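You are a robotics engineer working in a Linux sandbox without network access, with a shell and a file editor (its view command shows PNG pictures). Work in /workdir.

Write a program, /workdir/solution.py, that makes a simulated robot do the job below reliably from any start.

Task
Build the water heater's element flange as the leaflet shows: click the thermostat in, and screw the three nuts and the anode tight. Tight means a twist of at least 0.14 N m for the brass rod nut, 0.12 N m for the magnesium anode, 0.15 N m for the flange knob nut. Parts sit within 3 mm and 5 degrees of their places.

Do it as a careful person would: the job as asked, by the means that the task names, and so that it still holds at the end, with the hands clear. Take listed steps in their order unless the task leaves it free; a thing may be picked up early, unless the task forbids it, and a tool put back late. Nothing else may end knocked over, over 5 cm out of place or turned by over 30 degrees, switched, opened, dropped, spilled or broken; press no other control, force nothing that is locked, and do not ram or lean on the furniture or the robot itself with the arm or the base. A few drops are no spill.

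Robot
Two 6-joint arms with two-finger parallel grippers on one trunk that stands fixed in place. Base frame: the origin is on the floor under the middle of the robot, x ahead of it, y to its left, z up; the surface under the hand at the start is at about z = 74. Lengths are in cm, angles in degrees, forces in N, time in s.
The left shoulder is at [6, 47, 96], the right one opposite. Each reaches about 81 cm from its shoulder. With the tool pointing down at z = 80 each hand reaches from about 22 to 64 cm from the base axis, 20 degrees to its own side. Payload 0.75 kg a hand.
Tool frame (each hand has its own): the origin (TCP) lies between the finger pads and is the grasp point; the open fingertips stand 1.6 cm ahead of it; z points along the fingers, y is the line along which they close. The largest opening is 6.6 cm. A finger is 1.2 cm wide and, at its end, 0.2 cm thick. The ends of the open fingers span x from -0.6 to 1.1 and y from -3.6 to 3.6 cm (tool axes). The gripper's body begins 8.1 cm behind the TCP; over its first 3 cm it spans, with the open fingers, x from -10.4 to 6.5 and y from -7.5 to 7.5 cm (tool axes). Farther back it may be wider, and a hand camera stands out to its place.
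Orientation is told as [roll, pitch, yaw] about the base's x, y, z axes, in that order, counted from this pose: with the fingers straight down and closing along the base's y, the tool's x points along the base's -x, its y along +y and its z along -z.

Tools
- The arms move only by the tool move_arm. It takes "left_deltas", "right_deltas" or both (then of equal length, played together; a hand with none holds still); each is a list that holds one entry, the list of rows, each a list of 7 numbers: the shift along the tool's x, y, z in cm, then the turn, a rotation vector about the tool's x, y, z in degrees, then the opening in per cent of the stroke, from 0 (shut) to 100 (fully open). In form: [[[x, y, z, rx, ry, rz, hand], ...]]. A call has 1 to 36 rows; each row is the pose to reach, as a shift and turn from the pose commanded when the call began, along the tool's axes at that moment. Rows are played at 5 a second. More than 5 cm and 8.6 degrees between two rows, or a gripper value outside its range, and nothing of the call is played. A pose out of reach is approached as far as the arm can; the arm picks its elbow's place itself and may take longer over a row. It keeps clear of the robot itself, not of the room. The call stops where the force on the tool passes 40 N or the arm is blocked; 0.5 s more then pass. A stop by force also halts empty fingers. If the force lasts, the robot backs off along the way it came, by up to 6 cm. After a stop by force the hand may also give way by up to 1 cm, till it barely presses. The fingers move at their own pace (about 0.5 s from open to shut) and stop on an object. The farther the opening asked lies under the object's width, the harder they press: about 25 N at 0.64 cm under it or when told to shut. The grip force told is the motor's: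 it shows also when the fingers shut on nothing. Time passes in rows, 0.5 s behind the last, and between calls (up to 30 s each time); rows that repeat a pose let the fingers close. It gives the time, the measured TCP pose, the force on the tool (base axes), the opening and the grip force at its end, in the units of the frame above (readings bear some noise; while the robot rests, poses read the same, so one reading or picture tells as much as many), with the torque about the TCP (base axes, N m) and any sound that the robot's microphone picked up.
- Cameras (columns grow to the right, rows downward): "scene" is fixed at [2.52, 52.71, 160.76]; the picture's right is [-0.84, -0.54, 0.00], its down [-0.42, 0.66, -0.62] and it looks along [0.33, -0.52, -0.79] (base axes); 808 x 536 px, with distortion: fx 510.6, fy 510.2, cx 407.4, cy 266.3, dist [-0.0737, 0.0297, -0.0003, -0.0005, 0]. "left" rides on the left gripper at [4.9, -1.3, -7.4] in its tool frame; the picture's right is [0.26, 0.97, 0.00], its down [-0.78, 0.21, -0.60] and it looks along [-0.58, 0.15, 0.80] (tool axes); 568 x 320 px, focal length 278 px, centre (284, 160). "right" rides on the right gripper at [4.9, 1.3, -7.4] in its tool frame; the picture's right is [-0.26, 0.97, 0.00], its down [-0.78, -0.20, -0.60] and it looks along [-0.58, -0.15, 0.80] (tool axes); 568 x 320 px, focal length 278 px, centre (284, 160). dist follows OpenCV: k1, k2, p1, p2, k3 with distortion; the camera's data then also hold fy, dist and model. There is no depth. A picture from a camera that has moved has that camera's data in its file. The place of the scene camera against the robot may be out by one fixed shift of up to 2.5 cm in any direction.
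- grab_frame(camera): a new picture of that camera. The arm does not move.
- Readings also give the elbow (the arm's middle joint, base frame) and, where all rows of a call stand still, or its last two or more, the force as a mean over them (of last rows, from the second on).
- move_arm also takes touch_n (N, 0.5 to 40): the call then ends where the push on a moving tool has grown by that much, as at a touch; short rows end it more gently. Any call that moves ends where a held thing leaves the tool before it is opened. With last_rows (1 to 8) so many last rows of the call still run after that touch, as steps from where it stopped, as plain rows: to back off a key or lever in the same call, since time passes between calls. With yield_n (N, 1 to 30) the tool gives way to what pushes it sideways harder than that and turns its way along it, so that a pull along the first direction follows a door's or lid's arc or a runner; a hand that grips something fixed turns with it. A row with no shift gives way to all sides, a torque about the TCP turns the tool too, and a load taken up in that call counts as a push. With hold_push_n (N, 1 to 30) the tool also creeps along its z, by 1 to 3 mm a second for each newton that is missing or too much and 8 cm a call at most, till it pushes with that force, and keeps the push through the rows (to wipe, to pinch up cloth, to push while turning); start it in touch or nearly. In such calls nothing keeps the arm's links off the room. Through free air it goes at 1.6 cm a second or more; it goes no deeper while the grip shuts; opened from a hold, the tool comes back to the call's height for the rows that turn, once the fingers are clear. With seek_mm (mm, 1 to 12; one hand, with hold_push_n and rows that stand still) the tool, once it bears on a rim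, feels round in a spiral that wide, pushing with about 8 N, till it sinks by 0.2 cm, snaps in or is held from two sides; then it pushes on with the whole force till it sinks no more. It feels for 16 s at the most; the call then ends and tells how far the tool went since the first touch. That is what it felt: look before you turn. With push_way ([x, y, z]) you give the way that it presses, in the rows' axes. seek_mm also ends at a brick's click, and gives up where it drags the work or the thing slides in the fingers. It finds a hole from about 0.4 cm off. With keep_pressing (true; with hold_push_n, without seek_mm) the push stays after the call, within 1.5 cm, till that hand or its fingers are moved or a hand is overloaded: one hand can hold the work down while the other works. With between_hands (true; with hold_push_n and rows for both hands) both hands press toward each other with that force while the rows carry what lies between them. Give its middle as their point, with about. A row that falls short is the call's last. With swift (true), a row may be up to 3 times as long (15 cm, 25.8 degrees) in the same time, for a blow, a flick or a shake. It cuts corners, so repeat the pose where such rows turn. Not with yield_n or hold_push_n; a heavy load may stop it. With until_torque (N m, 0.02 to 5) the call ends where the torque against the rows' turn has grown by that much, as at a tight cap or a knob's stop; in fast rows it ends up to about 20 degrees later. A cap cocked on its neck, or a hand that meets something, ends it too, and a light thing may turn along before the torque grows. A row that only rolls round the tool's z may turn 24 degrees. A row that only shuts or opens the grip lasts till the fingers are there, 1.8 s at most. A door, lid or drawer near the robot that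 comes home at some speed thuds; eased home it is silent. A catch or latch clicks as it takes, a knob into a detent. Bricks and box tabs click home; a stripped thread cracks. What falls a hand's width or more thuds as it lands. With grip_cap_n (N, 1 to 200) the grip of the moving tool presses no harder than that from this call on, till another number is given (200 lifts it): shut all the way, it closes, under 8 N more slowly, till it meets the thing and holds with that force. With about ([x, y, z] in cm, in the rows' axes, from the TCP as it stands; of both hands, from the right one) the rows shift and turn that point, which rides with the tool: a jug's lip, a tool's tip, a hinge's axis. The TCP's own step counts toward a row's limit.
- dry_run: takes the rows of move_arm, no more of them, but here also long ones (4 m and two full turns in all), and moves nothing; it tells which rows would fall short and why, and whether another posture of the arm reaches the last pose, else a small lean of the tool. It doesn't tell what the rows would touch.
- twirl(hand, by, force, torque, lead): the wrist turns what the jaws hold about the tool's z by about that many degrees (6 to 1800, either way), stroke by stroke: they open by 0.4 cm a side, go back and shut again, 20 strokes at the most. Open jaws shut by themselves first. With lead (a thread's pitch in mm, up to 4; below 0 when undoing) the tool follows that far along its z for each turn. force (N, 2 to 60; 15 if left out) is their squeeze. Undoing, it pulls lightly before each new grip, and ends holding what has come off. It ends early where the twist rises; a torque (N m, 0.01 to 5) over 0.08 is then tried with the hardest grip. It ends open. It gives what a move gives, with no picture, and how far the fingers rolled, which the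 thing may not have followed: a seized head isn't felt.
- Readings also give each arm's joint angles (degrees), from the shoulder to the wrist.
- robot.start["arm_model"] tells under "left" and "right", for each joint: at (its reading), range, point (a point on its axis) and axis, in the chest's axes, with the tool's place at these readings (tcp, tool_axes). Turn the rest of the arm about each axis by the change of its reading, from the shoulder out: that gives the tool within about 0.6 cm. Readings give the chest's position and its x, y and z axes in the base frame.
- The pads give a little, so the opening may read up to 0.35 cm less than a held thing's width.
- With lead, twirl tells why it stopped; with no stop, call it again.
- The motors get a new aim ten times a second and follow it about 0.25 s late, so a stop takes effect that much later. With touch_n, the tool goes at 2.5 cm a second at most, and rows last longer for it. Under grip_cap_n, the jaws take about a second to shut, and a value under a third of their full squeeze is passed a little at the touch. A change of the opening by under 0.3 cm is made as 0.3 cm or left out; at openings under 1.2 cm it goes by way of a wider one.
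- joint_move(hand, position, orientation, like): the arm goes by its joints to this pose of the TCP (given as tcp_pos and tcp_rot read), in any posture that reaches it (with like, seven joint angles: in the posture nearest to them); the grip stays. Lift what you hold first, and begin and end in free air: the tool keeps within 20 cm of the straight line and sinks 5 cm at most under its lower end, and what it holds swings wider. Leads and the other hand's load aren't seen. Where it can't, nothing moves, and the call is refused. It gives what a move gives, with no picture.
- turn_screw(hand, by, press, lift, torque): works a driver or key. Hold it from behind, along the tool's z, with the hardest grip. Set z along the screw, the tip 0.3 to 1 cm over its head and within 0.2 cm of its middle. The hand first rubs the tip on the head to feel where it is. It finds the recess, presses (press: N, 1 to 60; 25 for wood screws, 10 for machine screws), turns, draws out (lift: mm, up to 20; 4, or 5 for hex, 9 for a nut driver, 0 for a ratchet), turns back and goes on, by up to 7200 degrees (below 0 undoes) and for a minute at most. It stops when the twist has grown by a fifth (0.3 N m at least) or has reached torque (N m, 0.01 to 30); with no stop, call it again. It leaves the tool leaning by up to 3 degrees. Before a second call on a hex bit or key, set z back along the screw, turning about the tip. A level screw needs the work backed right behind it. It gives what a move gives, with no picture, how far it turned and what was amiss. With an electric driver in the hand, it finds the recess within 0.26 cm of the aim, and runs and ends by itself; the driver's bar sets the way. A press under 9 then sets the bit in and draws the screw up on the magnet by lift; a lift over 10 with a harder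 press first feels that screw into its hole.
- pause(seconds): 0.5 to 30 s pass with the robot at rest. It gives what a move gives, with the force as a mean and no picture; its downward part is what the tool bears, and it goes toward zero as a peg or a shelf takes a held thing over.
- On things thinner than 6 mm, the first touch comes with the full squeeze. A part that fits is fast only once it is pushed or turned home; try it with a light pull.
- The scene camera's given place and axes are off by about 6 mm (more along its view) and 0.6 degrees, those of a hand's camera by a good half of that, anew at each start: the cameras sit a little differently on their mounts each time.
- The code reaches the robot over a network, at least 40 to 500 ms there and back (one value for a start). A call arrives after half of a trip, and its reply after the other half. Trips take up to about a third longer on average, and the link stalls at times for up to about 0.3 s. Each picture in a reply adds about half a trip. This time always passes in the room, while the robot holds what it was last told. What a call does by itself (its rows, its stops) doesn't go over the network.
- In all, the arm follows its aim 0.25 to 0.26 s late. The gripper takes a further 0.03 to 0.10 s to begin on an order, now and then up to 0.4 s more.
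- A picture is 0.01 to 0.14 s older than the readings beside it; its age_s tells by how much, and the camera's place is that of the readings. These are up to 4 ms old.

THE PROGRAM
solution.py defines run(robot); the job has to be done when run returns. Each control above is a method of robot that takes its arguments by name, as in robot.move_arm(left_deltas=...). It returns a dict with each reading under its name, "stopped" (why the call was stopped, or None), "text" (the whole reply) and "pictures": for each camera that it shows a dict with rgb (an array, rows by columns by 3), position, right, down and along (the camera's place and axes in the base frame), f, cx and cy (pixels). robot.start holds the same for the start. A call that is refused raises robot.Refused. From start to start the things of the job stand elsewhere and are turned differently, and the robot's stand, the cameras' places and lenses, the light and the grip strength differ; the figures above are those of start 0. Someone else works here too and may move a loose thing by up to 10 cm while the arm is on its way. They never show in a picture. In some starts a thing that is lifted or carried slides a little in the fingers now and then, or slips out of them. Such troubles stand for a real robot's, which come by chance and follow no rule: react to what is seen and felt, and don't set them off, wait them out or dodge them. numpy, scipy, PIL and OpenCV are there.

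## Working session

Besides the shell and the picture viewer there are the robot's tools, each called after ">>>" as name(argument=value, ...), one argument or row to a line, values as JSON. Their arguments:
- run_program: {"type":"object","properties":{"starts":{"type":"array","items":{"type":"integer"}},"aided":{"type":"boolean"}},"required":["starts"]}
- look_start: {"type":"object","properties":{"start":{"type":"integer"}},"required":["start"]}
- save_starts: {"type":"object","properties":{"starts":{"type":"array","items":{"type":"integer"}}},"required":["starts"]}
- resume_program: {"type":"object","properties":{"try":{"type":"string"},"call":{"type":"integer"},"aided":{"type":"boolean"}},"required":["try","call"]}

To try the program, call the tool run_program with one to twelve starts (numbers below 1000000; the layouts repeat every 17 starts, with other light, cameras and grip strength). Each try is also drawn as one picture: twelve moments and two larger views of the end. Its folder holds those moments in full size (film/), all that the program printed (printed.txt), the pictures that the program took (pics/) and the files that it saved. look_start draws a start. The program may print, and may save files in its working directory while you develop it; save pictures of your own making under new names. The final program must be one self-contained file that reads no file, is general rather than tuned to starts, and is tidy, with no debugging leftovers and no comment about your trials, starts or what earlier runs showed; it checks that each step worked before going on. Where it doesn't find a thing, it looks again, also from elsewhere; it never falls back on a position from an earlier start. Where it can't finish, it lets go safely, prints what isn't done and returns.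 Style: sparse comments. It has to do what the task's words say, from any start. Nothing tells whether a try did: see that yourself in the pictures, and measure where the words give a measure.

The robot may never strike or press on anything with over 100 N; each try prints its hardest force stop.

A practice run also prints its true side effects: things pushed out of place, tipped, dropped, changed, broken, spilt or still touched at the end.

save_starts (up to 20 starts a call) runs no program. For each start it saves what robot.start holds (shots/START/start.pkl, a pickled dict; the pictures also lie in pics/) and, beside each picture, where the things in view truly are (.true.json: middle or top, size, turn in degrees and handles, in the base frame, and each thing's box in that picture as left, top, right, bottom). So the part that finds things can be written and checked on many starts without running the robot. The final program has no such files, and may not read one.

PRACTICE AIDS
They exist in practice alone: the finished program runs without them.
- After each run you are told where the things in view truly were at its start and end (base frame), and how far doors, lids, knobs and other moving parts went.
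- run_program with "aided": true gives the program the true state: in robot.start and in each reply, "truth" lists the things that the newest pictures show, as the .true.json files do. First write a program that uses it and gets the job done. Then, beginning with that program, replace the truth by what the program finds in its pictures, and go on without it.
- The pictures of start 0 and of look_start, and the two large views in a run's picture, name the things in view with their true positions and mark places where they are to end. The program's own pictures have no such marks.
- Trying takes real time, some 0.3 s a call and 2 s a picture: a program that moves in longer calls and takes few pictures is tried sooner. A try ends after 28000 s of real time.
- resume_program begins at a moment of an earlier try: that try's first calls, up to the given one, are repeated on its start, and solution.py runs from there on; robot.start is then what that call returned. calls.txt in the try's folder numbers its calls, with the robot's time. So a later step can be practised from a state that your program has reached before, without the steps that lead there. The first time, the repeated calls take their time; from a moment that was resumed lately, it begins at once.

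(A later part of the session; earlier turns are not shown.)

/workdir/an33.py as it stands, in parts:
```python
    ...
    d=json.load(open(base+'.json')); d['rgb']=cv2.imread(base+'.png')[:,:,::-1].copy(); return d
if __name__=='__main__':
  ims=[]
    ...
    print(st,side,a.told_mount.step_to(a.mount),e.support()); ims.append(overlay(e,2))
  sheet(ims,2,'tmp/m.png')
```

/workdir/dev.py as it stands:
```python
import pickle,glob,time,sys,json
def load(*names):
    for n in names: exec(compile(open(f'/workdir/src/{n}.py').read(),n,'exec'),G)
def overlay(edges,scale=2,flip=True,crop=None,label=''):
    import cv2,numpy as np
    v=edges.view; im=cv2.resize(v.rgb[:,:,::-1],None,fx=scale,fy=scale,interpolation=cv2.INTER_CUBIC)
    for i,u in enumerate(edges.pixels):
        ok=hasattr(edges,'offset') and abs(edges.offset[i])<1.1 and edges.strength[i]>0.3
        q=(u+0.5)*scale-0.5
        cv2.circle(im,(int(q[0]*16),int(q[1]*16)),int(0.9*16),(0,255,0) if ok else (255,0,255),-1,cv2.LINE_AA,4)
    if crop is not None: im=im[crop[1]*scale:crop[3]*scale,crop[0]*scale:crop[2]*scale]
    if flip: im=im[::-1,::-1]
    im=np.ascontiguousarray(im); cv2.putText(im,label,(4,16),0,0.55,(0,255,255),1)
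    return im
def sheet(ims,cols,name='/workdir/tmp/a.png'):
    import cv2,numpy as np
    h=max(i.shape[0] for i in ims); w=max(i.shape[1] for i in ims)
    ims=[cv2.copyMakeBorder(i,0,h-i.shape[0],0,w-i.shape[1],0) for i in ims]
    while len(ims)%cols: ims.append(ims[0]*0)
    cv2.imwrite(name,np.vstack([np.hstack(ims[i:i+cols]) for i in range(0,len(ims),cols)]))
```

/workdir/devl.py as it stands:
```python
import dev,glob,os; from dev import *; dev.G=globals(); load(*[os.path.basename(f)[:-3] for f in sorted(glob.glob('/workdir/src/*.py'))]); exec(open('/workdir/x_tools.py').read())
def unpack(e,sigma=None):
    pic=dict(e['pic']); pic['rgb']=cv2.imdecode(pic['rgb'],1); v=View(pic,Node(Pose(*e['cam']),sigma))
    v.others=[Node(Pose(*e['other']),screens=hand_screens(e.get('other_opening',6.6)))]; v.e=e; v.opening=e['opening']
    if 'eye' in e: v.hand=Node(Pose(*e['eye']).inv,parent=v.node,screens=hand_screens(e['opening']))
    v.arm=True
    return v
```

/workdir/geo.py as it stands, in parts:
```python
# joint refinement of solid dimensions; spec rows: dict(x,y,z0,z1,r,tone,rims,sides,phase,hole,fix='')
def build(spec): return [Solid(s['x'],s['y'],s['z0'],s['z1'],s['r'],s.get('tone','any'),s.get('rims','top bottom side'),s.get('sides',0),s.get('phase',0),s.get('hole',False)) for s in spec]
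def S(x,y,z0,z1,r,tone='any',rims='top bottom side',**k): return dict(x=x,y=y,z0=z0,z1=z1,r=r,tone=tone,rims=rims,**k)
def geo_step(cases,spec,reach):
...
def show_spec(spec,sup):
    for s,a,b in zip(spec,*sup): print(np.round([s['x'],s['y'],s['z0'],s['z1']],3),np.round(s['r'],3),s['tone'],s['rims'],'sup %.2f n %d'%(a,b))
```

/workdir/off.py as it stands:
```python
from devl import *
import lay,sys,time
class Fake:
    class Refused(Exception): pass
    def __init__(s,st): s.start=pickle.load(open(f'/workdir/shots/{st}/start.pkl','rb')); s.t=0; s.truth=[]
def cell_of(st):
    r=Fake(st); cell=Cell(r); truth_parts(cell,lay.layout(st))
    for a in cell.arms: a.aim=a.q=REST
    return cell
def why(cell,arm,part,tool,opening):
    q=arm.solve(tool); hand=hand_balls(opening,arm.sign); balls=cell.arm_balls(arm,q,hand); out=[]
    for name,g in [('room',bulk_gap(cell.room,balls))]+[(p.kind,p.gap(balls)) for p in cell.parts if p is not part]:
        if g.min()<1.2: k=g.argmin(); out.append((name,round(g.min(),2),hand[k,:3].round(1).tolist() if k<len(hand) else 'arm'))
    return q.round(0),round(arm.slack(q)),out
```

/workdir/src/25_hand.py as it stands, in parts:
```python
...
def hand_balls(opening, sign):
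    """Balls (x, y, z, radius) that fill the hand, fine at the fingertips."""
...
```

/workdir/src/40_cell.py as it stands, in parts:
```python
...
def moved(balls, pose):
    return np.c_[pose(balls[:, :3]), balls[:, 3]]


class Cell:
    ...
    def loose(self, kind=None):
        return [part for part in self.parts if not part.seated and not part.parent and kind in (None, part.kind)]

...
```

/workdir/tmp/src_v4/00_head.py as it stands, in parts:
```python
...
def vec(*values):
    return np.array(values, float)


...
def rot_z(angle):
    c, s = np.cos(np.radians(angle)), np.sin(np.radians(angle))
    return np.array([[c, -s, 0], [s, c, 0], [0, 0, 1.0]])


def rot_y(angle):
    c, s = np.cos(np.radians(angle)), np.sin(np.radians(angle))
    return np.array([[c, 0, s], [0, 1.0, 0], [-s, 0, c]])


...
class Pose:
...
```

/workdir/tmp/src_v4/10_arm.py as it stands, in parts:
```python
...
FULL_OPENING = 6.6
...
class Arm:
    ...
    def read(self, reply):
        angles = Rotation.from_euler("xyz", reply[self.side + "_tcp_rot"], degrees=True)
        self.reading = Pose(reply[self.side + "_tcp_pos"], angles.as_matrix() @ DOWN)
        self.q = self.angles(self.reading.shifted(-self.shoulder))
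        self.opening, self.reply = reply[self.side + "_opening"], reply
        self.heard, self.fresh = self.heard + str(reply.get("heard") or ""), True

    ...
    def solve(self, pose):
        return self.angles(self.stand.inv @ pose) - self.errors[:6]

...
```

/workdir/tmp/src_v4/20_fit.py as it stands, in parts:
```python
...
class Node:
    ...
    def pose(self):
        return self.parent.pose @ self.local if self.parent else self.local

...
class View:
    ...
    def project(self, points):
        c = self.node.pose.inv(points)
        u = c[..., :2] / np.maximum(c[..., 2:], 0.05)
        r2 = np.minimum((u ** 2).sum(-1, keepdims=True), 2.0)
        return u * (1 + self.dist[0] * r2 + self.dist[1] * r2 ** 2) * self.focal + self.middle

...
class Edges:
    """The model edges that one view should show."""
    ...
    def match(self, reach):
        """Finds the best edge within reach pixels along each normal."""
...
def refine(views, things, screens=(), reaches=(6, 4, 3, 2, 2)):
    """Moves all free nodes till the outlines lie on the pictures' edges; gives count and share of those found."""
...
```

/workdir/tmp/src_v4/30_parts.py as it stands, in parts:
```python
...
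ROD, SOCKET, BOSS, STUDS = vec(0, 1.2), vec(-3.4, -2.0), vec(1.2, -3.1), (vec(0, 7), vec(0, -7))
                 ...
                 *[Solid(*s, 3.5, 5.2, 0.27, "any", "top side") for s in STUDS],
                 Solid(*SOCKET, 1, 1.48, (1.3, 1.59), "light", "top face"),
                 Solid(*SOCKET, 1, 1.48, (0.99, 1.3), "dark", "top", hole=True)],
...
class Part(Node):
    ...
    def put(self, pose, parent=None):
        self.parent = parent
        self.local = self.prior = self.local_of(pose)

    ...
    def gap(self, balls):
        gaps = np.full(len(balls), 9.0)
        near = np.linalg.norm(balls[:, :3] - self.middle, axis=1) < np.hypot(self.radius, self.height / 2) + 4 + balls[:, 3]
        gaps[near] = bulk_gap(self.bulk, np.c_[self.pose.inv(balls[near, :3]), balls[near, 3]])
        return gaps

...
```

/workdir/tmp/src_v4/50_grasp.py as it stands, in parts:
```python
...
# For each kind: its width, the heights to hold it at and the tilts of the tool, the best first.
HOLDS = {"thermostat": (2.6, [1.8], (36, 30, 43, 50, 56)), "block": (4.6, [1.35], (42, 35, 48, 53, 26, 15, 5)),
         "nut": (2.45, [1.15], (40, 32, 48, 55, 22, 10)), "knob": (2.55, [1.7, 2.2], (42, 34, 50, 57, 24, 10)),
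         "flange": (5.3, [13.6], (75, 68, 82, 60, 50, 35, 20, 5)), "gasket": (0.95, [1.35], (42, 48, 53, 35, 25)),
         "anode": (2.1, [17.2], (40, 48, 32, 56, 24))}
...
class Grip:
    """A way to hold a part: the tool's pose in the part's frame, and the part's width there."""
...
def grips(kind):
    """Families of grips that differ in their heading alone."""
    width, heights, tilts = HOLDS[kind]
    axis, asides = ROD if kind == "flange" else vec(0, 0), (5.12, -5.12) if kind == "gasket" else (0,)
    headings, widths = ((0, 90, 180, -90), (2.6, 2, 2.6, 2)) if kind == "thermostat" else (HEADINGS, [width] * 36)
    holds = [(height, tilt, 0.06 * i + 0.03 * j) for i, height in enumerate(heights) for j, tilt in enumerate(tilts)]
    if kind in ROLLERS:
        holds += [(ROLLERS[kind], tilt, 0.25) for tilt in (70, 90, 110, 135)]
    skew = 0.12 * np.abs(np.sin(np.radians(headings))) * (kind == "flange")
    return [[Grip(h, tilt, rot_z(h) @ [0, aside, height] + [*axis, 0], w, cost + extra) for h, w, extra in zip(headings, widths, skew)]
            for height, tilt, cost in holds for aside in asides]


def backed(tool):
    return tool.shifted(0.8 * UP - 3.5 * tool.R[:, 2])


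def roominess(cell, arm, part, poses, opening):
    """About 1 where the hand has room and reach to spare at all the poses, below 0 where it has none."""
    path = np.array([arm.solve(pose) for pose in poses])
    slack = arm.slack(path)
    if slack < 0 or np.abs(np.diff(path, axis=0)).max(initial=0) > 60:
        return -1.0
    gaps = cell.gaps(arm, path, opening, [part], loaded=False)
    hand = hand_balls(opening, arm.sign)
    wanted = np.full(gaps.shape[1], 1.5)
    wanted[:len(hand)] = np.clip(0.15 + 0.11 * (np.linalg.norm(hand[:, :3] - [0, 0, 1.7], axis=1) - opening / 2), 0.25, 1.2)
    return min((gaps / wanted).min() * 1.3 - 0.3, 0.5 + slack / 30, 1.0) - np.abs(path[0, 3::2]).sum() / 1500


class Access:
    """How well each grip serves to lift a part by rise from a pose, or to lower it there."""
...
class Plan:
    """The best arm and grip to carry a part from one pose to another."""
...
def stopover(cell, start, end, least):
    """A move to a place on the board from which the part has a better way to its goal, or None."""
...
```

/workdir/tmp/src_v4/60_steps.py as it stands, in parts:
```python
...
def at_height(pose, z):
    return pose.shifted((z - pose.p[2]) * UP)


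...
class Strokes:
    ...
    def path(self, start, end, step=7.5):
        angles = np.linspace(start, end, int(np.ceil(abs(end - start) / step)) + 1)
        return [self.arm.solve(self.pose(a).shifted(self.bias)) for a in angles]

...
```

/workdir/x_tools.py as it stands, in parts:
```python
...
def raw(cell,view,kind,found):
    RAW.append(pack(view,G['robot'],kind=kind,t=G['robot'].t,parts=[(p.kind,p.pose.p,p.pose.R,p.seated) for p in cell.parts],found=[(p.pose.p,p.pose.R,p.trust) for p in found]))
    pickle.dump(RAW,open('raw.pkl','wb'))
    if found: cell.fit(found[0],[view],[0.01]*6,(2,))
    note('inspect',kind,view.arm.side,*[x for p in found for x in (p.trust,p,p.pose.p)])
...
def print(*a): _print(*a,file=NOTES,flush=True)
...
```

```bash
cd /workdir && python - <<'E'
p='src/50_grasp.py'; s=open(p).read()
s=s.replace('''"flange": (5.3, [13.6], (75, 68, 82, 60, 50, 35, 20, 5))''','''"flange": (5.3, [12.4], (82, 75, 90, 68, 60, 50))''')
s=s.replace('''    return [[Grip(h, tilt, rot_z(h) @ [0, aside, height] + [*axis, 0], w, cost + extra) for h, w, extra in zip(headings, widths, skew)]
            for height, tilt, cost in holds for aside in asides]
''','''    families = [[Grip(h, tilt, rot_z(h) @ [0, aside, height] + [*axis, 0], w, cost + extra) for h, w, extra in zip(headings, widths, skew)]
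                for height, tilt, cost in holds for aside in asides]
    if kind == "flange":
        flange, hand = Part(kind, Pose()), hand_balls(FULL_OPENING, 1)
        families = [[grip for grip in family if min(flange.gap(moved(hand, tool)).min() for tool in (grip.pose, backed(grip.pose))) > 0.45]
                    for family in families]
    return [family for family in families if family]
''')
s=s.replace('''    return min((gaps / wanted).min() * 1.3 - 0.3, 0.5 + slack / 30, 1.0) - np.abs(path[0, 3::2]).sum() / 1500''','''    # Under a load, the friction of a nearly straight arm reads as a force that stops it.
    bent = (path[:, 2].min() - 50) / 30 if part.kind == "flange" else 1.0
    return min((gaps / wanted).min() * 1.3 - 0.3, 0.5 + slack / 30, bent, 1.0) - np.abs(path[0, 3::2]).sum() / 1500''')
open(p,'w').write(s)
E
cat > t9.py <<'E'
from off import *
import sys
for st in map(int,sys.argv[1:]) if sys.argv[1:] else range(17):
    cell=cell_of(st)
    for p in cell.loose():
        if p.kind in('block','nut','thermostat'): cell.parts.remove(p)
    for k in range(5): b=Part('block',Pose([*ROD,3.6+2.6*k])); b.seated=True; cell.parts.append(b)
    for p in cell.parts:
        if p.kind in('cup','tray'): p.seated=True
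    part=cell.loose('flange')[0]; goal=Pose([0,0,3.5]); entry=17.8
    for k in range(3):
        t0=time.time(); start,end=Access(cell,part,part.pose),Access(cell,part,goal,entry+3.2-goal.p[2]); plan=Plan(start,end,0.1)
        print(st,cell.C[:2],part.pose.p[:2],round(part.pose.yaw),'direct',round(plan.score,2),plan.arm and (plan.arm.side,plan.grip.heading,plan.grip.tilt,*[plan.arm.solve(q@plan.grip.pose).round().astype(int)[2:].tolist() for q in (part.pose,at_height(goal,21),goal)]))
        if plan.score>=0.4: break
        move=stopover(cell,start,end,plan.score+0.15*bool(plan.arm))
        print('   move',move and (round(move.score,2),move.arm.side,move.grip.heading,move.grip.tilt,move.goal.p,round(move.goal.yaw)),'%.0fs'%(time.time()-t0))
        if not move: break
        part.put(move.goal)
E
python t9.py
```

```text
0 [43.5  2.5] [  2.  -21.5] 0 direct 0.54 ('right', 70, 75, [122, 117, 59, -154], [88, 90, 23, -97], [98, 137, 35, -149])
1 [48.5  2.5] [  2.  -21.5] 0 direct 0.65 ('right', 70, 82, [111, 117, 66, -152], [81, 104, 29, -111], [89, 135, 42, -148])
2 [43.5  2.5] [  2.5 -20.6] -167 direct 0.1 None
   move (np.float64(0.71), 'right', 170, 50, array([ -1.85, -22.  ,   0.  ]), -60) 4s
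2 [43.5  2.5] [ -1.85 -22.  ] -60 direct 0.79 ('right', 20, 82, [90, -75, 93, 138], [81, -95, 47, 106], [89, -115, 54, 137])
3 [53.5  2.5] [  2.  -21.5] 0 direct 0.43 ('right', 60, 82, [106, 127, 59, -153], [73, 106, 19, -110], [81, 146, 34, -153])
4 [53.5 -2.5] [ -4.3 -20.6] 91 direct 0.72 ('right', 20, 82, [80, 74, 96, -133], [79, -100, 34, 108], [87, -128, 45, 143])
5 [48.5  2.5] [  2.  -21.5] 0 direct 0.65 ('right', 70, 82, [111, 117, 66, -152], [81, 104, 29, -111], [89, 135, 42, -148])
6 [43.5  2.5] [  2.  -21.5] 0 direct 0.54 ('right', 70, 75, [122, 117, 59, -154], [88, 90, 23, -97], [98, 137, 35, -149])
7 [48.5  2.5] [  2.  -21.5] 0 direct 0.65 ('right', 70, 82, [111, 117, 66, -152], [81, 104, 29, -111], [89, 135, 42, -148])
8 [48.5 -2.5] [  2.  -21.5] 0 direct 0.66 ('right', 70, 82, [113, 110, 70, -152], [90, 106, 35, -115], [98, 133, 48, -149])
9 [43.5  2.5] [  0.1 -23.8] 170 direct 0.1 None
   move (np.float64(0.71), 'right', 170, 50, array([ -1.85, -22.  ,   0.  ]), -60) 4s
9 [43.5  2.5] [ -1.85 -22.  ] -60 direct 0.79 ('right', 20, 82, [90, -75, 93, 138], [81, -95, 47, 106], [89, -115, 54, 137])
10 [48.5  2.5] [  4.  -20.4] -106 direct 0.56 ('right', 70, 82, [74, -84, 84, 128], [81, 104, 29, -111], [89, 135, 42, -148])
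11 [53.5  2.5] [  4.9 -22. ] 12 direct 0.29 ('right', 30, 75, [108, 150, 41, -162], [67, -72, 24, 77], [78, -125, 28, 135])
   move (np.float64(0.7), 'right', 40, 75, array([  0.15, -22.  ,   0.  ]), 30) 4s
11 [53.5  2.5] [  0.15 -22.  ] 30 direct 0.47 ('right', 30, 82, [112, 128, 61, -156], [72, -100, 24, 105], [80, -137, 36, 147])
12 [48.5  2.5] [  2.  -21.5] 0 direct 0.65 ('right', 70, 82, [111, 117, 66, -152], [81, 104, 29, -111], [89, 135, 42, -148])
13 [43.5  2.5] [  5.6 -21.7] 98 direct 0.1 None
   move (np.float64(0.72), 'right', -10, 50, array([  0.15, -22.  ,   0.  ]), -30) 4s
13 [43.5  2.5] [  0.15 -22.  ] -30 direct 0.73 ('right', 20, 82, [116, -103, 74, 152], [81, -95, 47, 106], [89, -115, 54, 137])
14 [48.5  2.5] [ -6.  -21.4] 87 direct 0.75 ('right', 30, 82, [92, 74, 94, -139], [81, -104, 29, 111], [89, -135, 42, 148])
15 [48.5  2.5] [  2.  -21.5] 0 direct 0.65 ('right', 70, 82, [111, 117, 66, -152], [81, 104, 29, -111], [89, 135, 42, -148])
16 [48.5 -2.5] [  4.4 -23.5] 77 direct 0.1 None
   move (np.float64(0.74), 'right', -110, 82, array([  0.15, -22.  ,   0.  ]), 60) 2s
16 [48.5 -2.5] [  0.15 -22.  ] 60 direct 0.78 ('right', 20, 82, [112, 98, 76, -149], [88, -101, 40, 111], [95, -125, 50, 144])
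```

```bash
cd /workdir && cat > an35.py <<'E'
from devl import *
exec(open('geo.py').read())
def cases_of(kind):
    out=[]
    for f in sorted(glob.glob('runs/027_start*/raw.pkl')):
        for e in pickle.load(open(f,'rb')):
            if e['kind']!=kind or not e['found']: continue
            v=unpack(e); p=Part(kind,Pose(*e['found'][0][:2]))
            if '40' in f and e['t']>350: p.put(p.pose@Pose([0,0,p.height],rot_y(180)))
            out.append((v,p,f[14:16]+' %d'%e['t']))
    return out
def crop(v,p,label):
    e=Edges(v,[p],[]).match(2); u=v.project(p.middle).round().astype(int); return overlay(e,5,crop=(u[0]-32,u[1]-32,u[0]+32,u[1]+32),label=label)
if __name__=='__main__':
  ims=[]
  for kind,spec in (('knob',[S(0,0,0.3,2.3,1.22,'red',fix='x y z1'),S(0,0,0,0.3,0.92,'brass','top bottom side',fix='x y'),S(0,0,2.3,2.38,0.62,'brass','top face',fix='x y z0'),S(0,0,0,2.4,0.42,'dark','top bottom',hole=True,fix='x y')]),
                  ('nut',[S(0,0,0.3,1.33,1.17,'brass',fix='x y z1'),S(0,0,0,0.3,0.9,'brass','bottom side',fix='x y z1'),S(0,0,0,1.4,0.31,'dark','top bottom',hole=True,fix='x y')])):
    C=cases_of(kind); cases=[]
    for v,p,l in C:
        p.solids=build(spec); p.screens=[s.planes for s in p.solids if not s.hole]; p.info=np.diag(vec(.3,.3,.3,3,3,7)**-2.); cases.append((v,[p],[],p))
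    for reach in (4,3,2,2,2,2):
        for v,p,l in C: refine([v],[p],[],(reach,))
        sup=geo_step(cases,spec,reach)
    show_spec(spec,sup); ims+=[crop(v,p,l) for v,p,l in C]
  sheet(ims,5,'tmp/m.png')
E
python an35.py
```

```text
[-0.   -0.    0.39  2.3 ] 1.197 red top bottom side sup 0.83 n 407
[ 0.   -0.    0.03  0.28] 0.853 brass top bottom side sup 0.78 n 144
[0.   0.   2.3  2.45] 0.655 brass top face sup 0.62 n 81
[-0.    0.    0.03  2.46] 0.396 dark top bottom sup 0.83 n 100
[-0.   -0.    0.37  1.33] 1.15 brass top bottom side sup 0.79 n 68
[0.   0.   0.05 0.3 ] 0.828 brass bottom side sup 0.90 n 14
[0.   0.   0.   1.47] 0.279 dark top bottom sup 0.97 n 20
```

View /workdir/tmp/m.png

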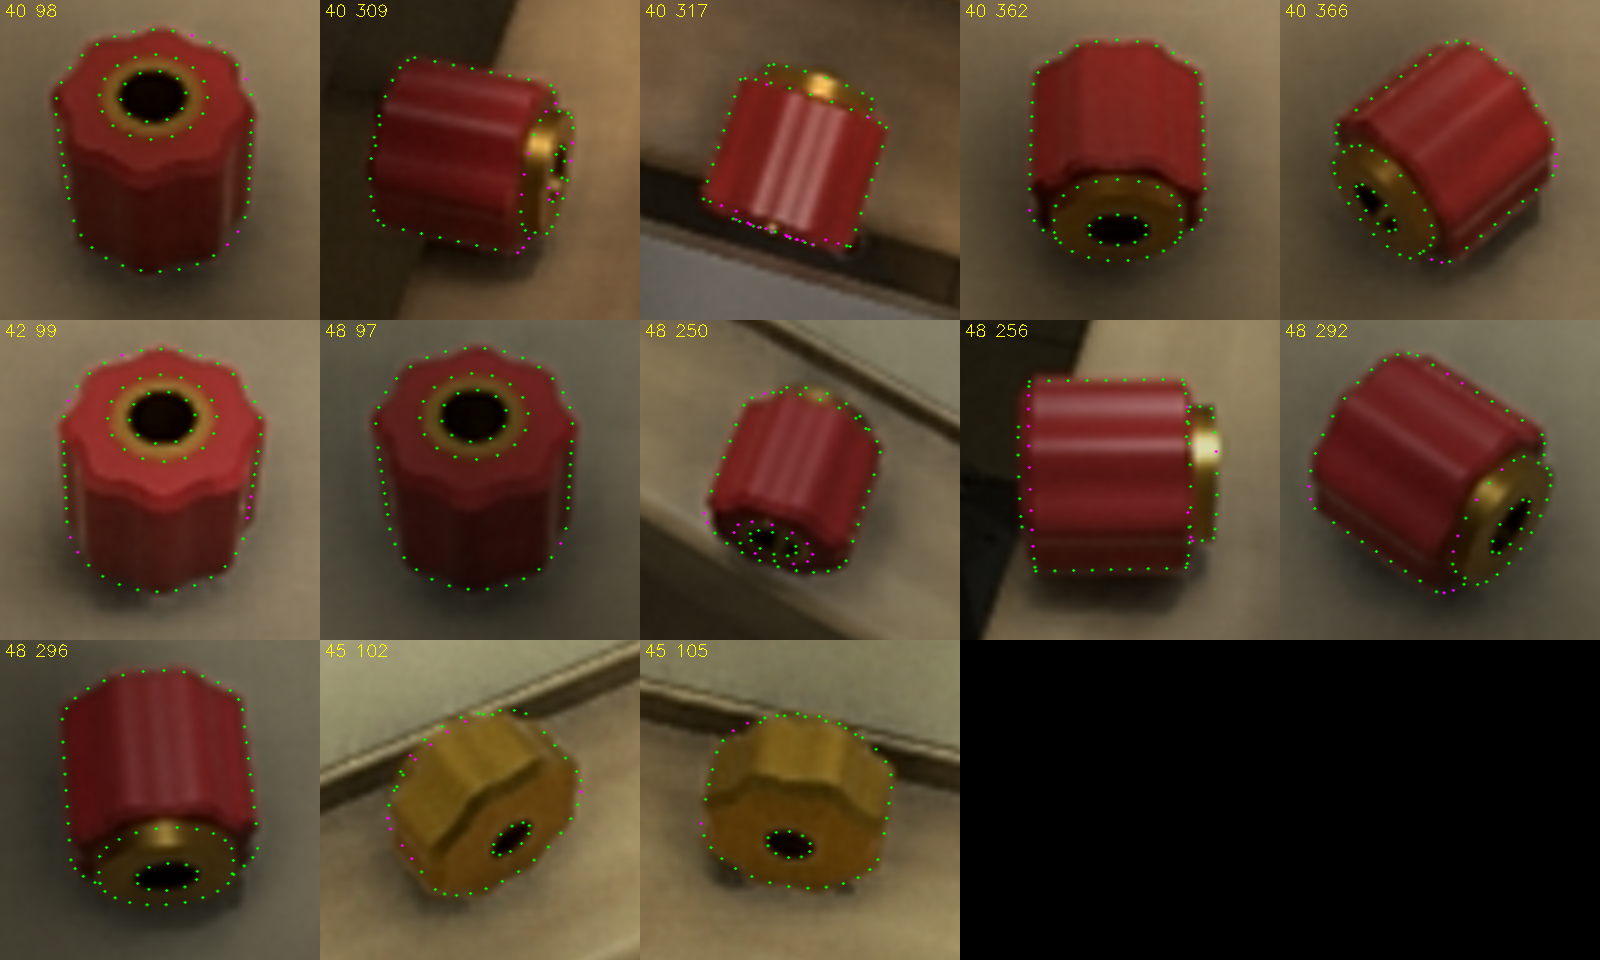

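```bash
cd /workdir; ls; wc -l src/*; cat build.sh; cat src/00_head* src/10_arm*
```

```text
__pycache__
an1.py
an10.py
an11.py
an12.py
an13.py
an2.py
an20.py
an21.py
an22.py
an23.py
an24.py
an25.py
an26.py
an27.py
an3.py
an30.py
an31.py
an32.py
an33.py
an34.py
an35.py
an4.py
an5.py
an6.py
an7.py
an8.py
an9.py
build.sh
col0.py
dev.py
devl.py
exp1.py
geo.py
kin.py
lay.py
lg.py
lib0.py
mont.py
off.py
pics
runs
shots
solution.py
src
start0
sv.py
t1.py
t2.py
t3.py
t4.py
t5.py
t6.py
t7.py
t8.py
t9.py
tmp
x_all.py
x_blk.py
x_body.py
x_geo.py
x_ins.py
x_nut.py
x_part.py
x_set.py
x_survey.py
x_tools.py
x_turn.py
   91 src/00_head.py
  222 src/10_arm.py
  280 src/20_fit.py
   72 src/25_hand.py
  102 src/30_parts.py
  228 src/40_cell.py
  262 src/45_find.py
  133 src/50_grasp.py
  469 src/60_steps.py
 1859 total
#!/bin/bash
# [CK=runs/.../ck_x.pkl] build.sh [extra files]: concatenates src/*.py (and the extras) to solution.py
cd /workdir; cat src/*.py "$@" > solution.py
if [ $# -gt 0 ]; then if [ -n "$CK" ]; then echo "STATE='$(base64 -w0 $CK)'" >> solution.py; else echo "STATE=None" >> solution.py; fi; fi
python -m py_compile solution.py && wc -l solution.py
"""Assembles the water heater's element flange in the order of its leaflet.

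Lengths are in cm and angles in degrees. The arms are soft and their readings are
off by millimetres and degrees, so every part is steered by fitting its model to
the edges seen in the hand cameras.
"""
import functools
import itertools

import cv2
import numpy as np
from scipy.spatial import ConvexHull
from scipy.spatial.distance import cdist
from scipy.spatial.transform import Rotation

UP = np.array([0.0, 0.0, 1.0])
SIDES = ("left", "right")


def vec(*values):
    return np.array(values, float)


def unit(v):
    return v / np.maximum(np.linalg.norm(v, axis=-1, keepdims=True), 1e-9)


def turn(rotvec):
    return Rotation.from_rotvec(rotvec, degrees=True).as_matrix()


def rotvec(R):
    return Rotation.from_matrix(R).as_rotvec(degrees=True)


def rot_z(angle):
    c, s = np.cos(np.radians(angle)), np.sin(np.radians(angle))
    return np.array([[c, -s, 0], [s, c, 0], [0, 0, 1.0]])


def rot_y(angle):
    c, s = np.cos(np.radians(angle)), np.sin(np.radians(angle))
    return np.array([[c, 0, s], [0, 1.0, 0], [-s, 0, c]])


def wrap(angle, period=360.0):
    return (angle + period / 2) % period - period / 2


def bearing(v):
    return np.degrees(np.arctan2(v[1], v[0]))


class Pose:
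    def __init__(self, p=(0, 0, 0), R=None):
        self.p = np.array(p, float)
        self.R = np.eye(3) if R is None else np.array(R, float)

    def __matmul__(self, other):
        return Pose(self.p + self.R @ other.p, self.R @ other.R)

    def __call__(self, points):
        return np.asarray(points, float) @ self.R.T + self.p

    @property
    def inv(self):
        return Pose(-self.R.T @ self.p, self.R.T)

    @property
    def yaw(self):
        return bearing([self.R[0, 0] + self.R[1, 1], self.R[1, 0] - self.R[0, 1]])

    @property
    def lean(self):
        return np.degrees(np.arccos(np.clip(self.R[2, 2], -1, 1)))

    def shifted(self, d):
        return Pose(self.p + d, self.R)

    def turned(self, w, about=None):
        about, R = self.p if about is None else about, turn(w)
        return Pose(about + R @ (self.p - about), R @ self.R)

    def nudged(self, step):
        return Pose(self.p + step[:3], turn(step[3:]) @ self.R)

    def step_to(self, other):
        return np.r_[other.p - self.p, rotvec(other.R @ self.R.T)]

    def toward(self, other, share):
        return self.nudged(self.step_to(other) * share)


# ---------------------------------------------------------------- the arms

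DOWN = np.diag([-1.0, 1.0, -1.0])
UPPER_ARM, FOREARM, WRIST_TO_TCP = vec(5.955, 0, 30.0), 30.0, 19.97
JOINT_LOW, JOINT_HIGH = vec(-165, -95, 32, -160, 12, -165), vec(165, 66, 160, 160, 118, 165)
STIFFNESS, FRICTION = vec(2, 4, 4, 1, 1.8, 0.4), vec(0.15, 0.2, 0.18, 0.27, 0.2, 0.2)  # N m per degree, degrees
FULL_OPENING = 6.6


def tool_turn(heading, tilt):
    """Fingers tipped by tilt from straight down toward the heading, closing level."""
    return rot_z(heading) @ rot_y(-tilt) @ DOWN


class Trouble(Exception):
    """A step went wrong in a way that another attempt may mend."""


class Arm:
    """One arm in the frame of the work, with its errors, sag and friction learnt as it goes."""

    def __init__(self, robot, side):
        self.robot, self.side, self.sign = robot, side, -1 if side == "left" else 1
        self.shoulder = vec(*robot.start["chest position"]) + [6, -47 * self.sign, 0]
        self.base = Pose()
        # Joint offsets, then shift and turn of the stand, then of the camera on its mount.
        self.errors = np.zeros(18)
        self.spread = np.r_[1.5, 1, 1, 3.5, 1.5, 2.5, 0.6, 0.6, 1.0, 0.4, 0.4, 0.6, [0.06] * 3, [0.15] * 3]
        # For each joint: sag beyond the model's, and the factor on the model's friction.
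        self.drag_terms, self.drag_doubt = np.tile([0.0, 1.0], (6, 1)), np.tile(np.diag([0.06, 0.08]), (6, 1, 1))
        self.held, self.load, self.adrift, self.sightings, self.heard = None, 0.0, True, 0.3, ""
        self.grip = FULL_OPENING
        self.read(robot.start)
        self.mount = self.told_mount = self.reading.inv @ camera_pose(robot.start["pictures"][side])
        self.aim, self.way, self.command = self.q, np.zeros(6), self.reading

    def read(self, reply):
        angles = Rotation.from_euler("xyz", reply[self.side + "_tcp_rot"], degrees=True)
        self.reading = Pose(reply[self.side + "_tcp_pos"], angles.as_matrix() @ DOWN)
        self.q = self.angles(self.reading.shifted(-self.shoulder))
        self.opening, self.reply = reply[self.side + "_opening"], reply
        self.heard, self.fresh = self.heard + str(reply.get("heard") or ""), True

    def read_camera(self, picture):
        """Takes the joint angles from the camera's told place, which is steadier than the readings."""
        told = camera_pose(picture)
        if self.fresh:
            self.sightings, self.fresh = self.sightings + 1, False
            self.told_mount = self.told_mount.toward(self.reading.inv @ told, 1 / self.sightings)
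        self.q = self.angles((told @ self.told_mount.inv).shifted(-self.shoulder))

    def links(self, q):
        """Joint axes, elbow, wrist and tool pose, counted from the shoulder."""
        waist = rot_z(self.sign * q[0])
        elbow, forearm = waist @ rot_y(q[1]) @ UPPER_ARM, waist @ rot_y(q[1] + q[2])
        wrist, hand = elbow + FOREARM * forearm[:, 2], forearm @ rot_z(self.sign * q[3]) @ rot_y(q[4])
        axes = [self.sign * UP, waist[:, 1], waist[:, 1], self.sign * forearm[:, 2], hand[:, 1], self.sign * hand[:, 2]]
        return axes, elbow, wrist, Pose(wrist + WRIST_TO_TCP * hand[:, 2], hand @ rot_z(self.sign * q[5]))

    def angles(self, pose):
        wrist, upper = pose.p - WRIST_TO_TCP * pose.R[:, 2], np.linalg.norm(UPPER_ARM)
        bend = np.arccos(np.clip((wrist @ wrist - upper ** 2 - FOREARM ** 2) / (2 * upper * FOREARM), -1, 1))
        fall = np.arctan2(np.hypot(*wrist[:2]), wrist[2]) - np.arctan2(FOREARM * np.sin(bend), upper + FOREARM * np.cos(bend))
        crank, waist = np.arctan2(UPPER_ARM[0], UPPER_ARM[2]), bearing(wrist)
        M = (rot_z(waist) @ rot_y(np.degrees(fall + bend))).T @ pose.R
        return vec(self.sign * waist, np.degrees(fall - crank), np.degrees(bend + crank), self.sign * bearing(M[:, 2]),
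                   np.degrees(np.arccos(np.clip(M[2, 2], -1, 1))), self.sign * bearing([-M[2, 0], M[2, 1]]))

    def calibrate(self, errors):
        self.errors = errors
        self.stand = self.base.inv @ Pose(self.shoulder + errors[6:9], turn(errors[9:12]))
        self.eye = self.mount @ Pose(errors[12:15], turn(errors[15:]))

    def tool_at(self, q):
        return self.stand @ self.links(q + self.errors[:6])[3]

    @property
    def tool(self):
        return self.tool_at(self.q)

    pose, chain = tool, []  # so that a held part can ride on the arm like on a node

    def solve(self, pose):
        return self.angles(self.stand.inv @ pose) - self.errors[:6]

    def slack(self, q):
        """Degrees by which the joints keep off their limits and off full stretch."""
        return np.minimum(np.asarray(q) - JOINT_LOW, JOINT_HIGH - np.asarray(q)).min()

    def line(self, start, end, about=None):
        """Joint path along a straight line, or on an arc that keeps the point about on one."""
        step = start.step_to(end)
        n = int(max(1, np.linalg.norm(step[:3]) / 1.5, np.linalg.norm(step[3:]) / 4))
        pivot = Pose() if about is None else Pose(start.inv(about))
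        return [self.solve((start @ pivot).toward(end @ pivot, k / n) @ pivot.inv) for k in range(1, n + 1)]

    def levers(self, q):
        """The torque in N m on each joint for a newton along each axis at the tool."""
        axes, elbow, wrist, tool = self.links(q)
        return np.cross(axes, tool.p - [0 * elbow, 0 * elbow, elbow, wrist, wrist, wrist]) / 100

    def strained(self, q, force):
        """Where to aim so that the tool, kept at q, pushes with a force."""
        return q + self.levers(q) @ force / STIFFNESS

    def drag(self, q):
        """Sag and friction of the joints, which grow with the weight of the arm and its load."""
        lever, out = -self.levers(q)[:, 2], np.linalg.norm(self.links(q)[2][:2]) / 100
        upper = lever[1] - lever[2]
        weight = vec(0, 7.6 * upper + 7.5 * out + 3.7 * lever[1], 7.5 * (out - upper) + 3.7 * lever[2], 0, 0, 0)
        sag = 0.14 * weight + self.load * lever / STIFFNESS + self.drag_terms[:, 0]
        return sag, (FRICTION + 0.3 * np.abs(weight + self.load * lever) / STIFFNESS) * self.drag_terms[:, 1]

    def order(self, q, lead=0.0):
        """The pose to command so that the joints come to q."""
        sag, friction = self.drag(q)
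        return self.links(q - sag + lead * friction)[3].shifted(self.shoulder)

    def lose_track(self):
        self.aim, self.way, self.adrift, self.command = self.q, np.zeros(6), True, self.order(self.q)

    def anchor(self):
        """Gives the arm a known command; a stop leaves it with an unknown one."""
        self.lose_track()
        pose = self.command
        angles = Rotation.from_matrix(pose.R @ DOWN).as_euler("xyz", degrees=True)
        try:
            self.read(self.robot.joint_move(hand=self.side, position=pose.p.tolist(), orientation=angles.tolist()))
        except self.robot.Refused:
            pass
        self.adrift = False

    def play(self, path, pace=2.5, grip=None, rest=1, free=True, lead=1, **options):
        """Runs through joint positions at pace cm a row, leading each joint by its sag and friction."""
        if self.adrift and free:
            self.anchor()
        stations, since = [], self.aim
        for q in path:
            step = self.links(since)[3].step_to(self.links(q)[3])
            length = max(np.linalg.norm(step[:3]), np.linalg.norm(step[3:]) / 2.2, np.abs(q - since).max() / 3)
            n = int(np.ceil(max(length / pace, 1e-3)))
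            stations += [since + (q - since) * k / n for k in range(1, n + 1)]
            since = q
        self.grip = self.grip if grip is None else float(np.clip(grip, 0, FULL_OPENING))
        commands, run = [], np.zeros(6)
        for q in stations:
            move = q - self.aim
            run = np.where(move * run < 0, 0, run) + move
            self.aim, self.way = q, np.clip(self.way + move / 0.04, -1, 1)
            commands.append(self.order(q, lead * self.way))
        self.send(commands + commands[-1:] * rest, options)
        if free and not self.load:
            self.learn_drag(np.abs(run) > 1.0)

    def send(self, commands, options):
        poses = []
        for before, pose in zip([self.command] + commands, commands):
            step = before.step_to(pose)
            n = int(max(np.linalg.norm(step[:3]) / 4.8, np.linalg.norm(step[3:]) / 8.4)) + 1
            poses += [before.toward(pose, k / n) for k in range(1, n + 1)]
        for first in range(0, len(poses), 36):
            steps = [self.command.inv @ pose for pose in poses[first:first + 36]]
            rows = [np.r_[s.p, rotvec(s.R), 100 * self.grip / FULL_OPENING].round(4).tolist() for s in steps]
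            reply = self.robot.move_arm(**{self.side + "_deltas": [rows]}, **options)
            self.read(reply)
            self.command = poses[first + len(rows) - 1]
            if reply["stopped"]:
                self.lose_track()
                raise Trouble(f"the {self.side} arm stopped: {reply['stopped']}")

    def learn_drag(self, moved):
        """A Kalman step on each moved joint's sag and friction."""
        miss, friction = self.q - self.aim, self.drag(self.aim)[1] / self.drag_terms[:, 1]
        for j in np.flatnonzero(moved & (np.abs(miss) < 2)):
            P, h = self.drag_doubt[j] + np.diag([0.002, 0.001]), vec(1, -self.way[j] * friction[j])
            gain = P @ h / (h @ P @ h + 0.03 + 0.1 * miss[j] ** 2)
            self.drag_terms[j] = np.clip(self.drag_terms[j] + gain * miss[j], [-1, 0.3], [1, 2])
            self.drag_doubt[j] = P - np.outer(gain, h @ P)

    def glide(self, pose, **options):
        self.play(self.line(self.tool_at(self.aim), pose), **options)

    def slide(self, *offsets, rest=1, **options):
        """Shifts the command through offsets; the robot plays pure shifts more exactly than turns."""
        self.aim = self.solve(self.tool_at(self.aim).shifted(offsets[-1]))
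        self.send([self.command.shifted(self.stand.R.T @ d) for d in offsets + offsets[-1:] * rest], options)

    def come_down(self, pose):
        """The last short way down, less what the arm is off by so far."""
        miss = self.tool_at(self.aim).step_to(self.tool)
        self.glide(pose.nudged(-0.7 * miss), pace=0.35)
        high = self.tool.p[2] - pose.p[2]
        if high > 0.2:
            self.slide(-min(high, 0.5) * UP)

    def bear_down(self, force):
        self.play([self.strained(self.q, -force * UP)], rest=2, free=False)

    def relax(self):
        """Takes back what the command lies beyond the tool, so that the fingers bear on nothing."""
        self.play([self.q], free=False, lead=0)

    def settle(self, pose, tolerance, point, sway=1.0):
        """Comes down on a pose again and again, always by the same way, so that friction repeats itself."""
        goal, q = pose(point), self.solve(pose)
        lifted = q - np.r_[[0.4, 1.0, 1.4] + 2.6 * self.drag(q)[1][:3], 0, 0, 0]
        top = self.stand.R @ (self.links(lifted)[2] - self.links(q)[2]) * [sway, sway, 1]
        if np.abs(self.tool.step_to(pose)[3:]).max() > 0.6 or np.linalg.norm(self.tool(point) - goal) > 0.6:
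            self.play([self.solve(pose.shifted(0.5 * top)), self.solve(pose.shifted(0.05 * top))], pace=1.2)
        for share in (0.6, 1, 0.8):
            miss = self.tool(point) - goal
            if share != 0.6 and np.linalg.norm(miss * [1, 1, 0.3]) < tolerance:
                break
            self.slide(*(np.outer([1, 1, 0.6, 0.3, 0.1, 0], top) - share * miss))
            self.aim = q

    def squeeze(self, opening):
        """Opens or shuts the fingers while the arm stays as it is."""
        self.grip = float(np.clip(opening, 0, FULL_OPENING))
        self.slide(np.zeros(3))
```

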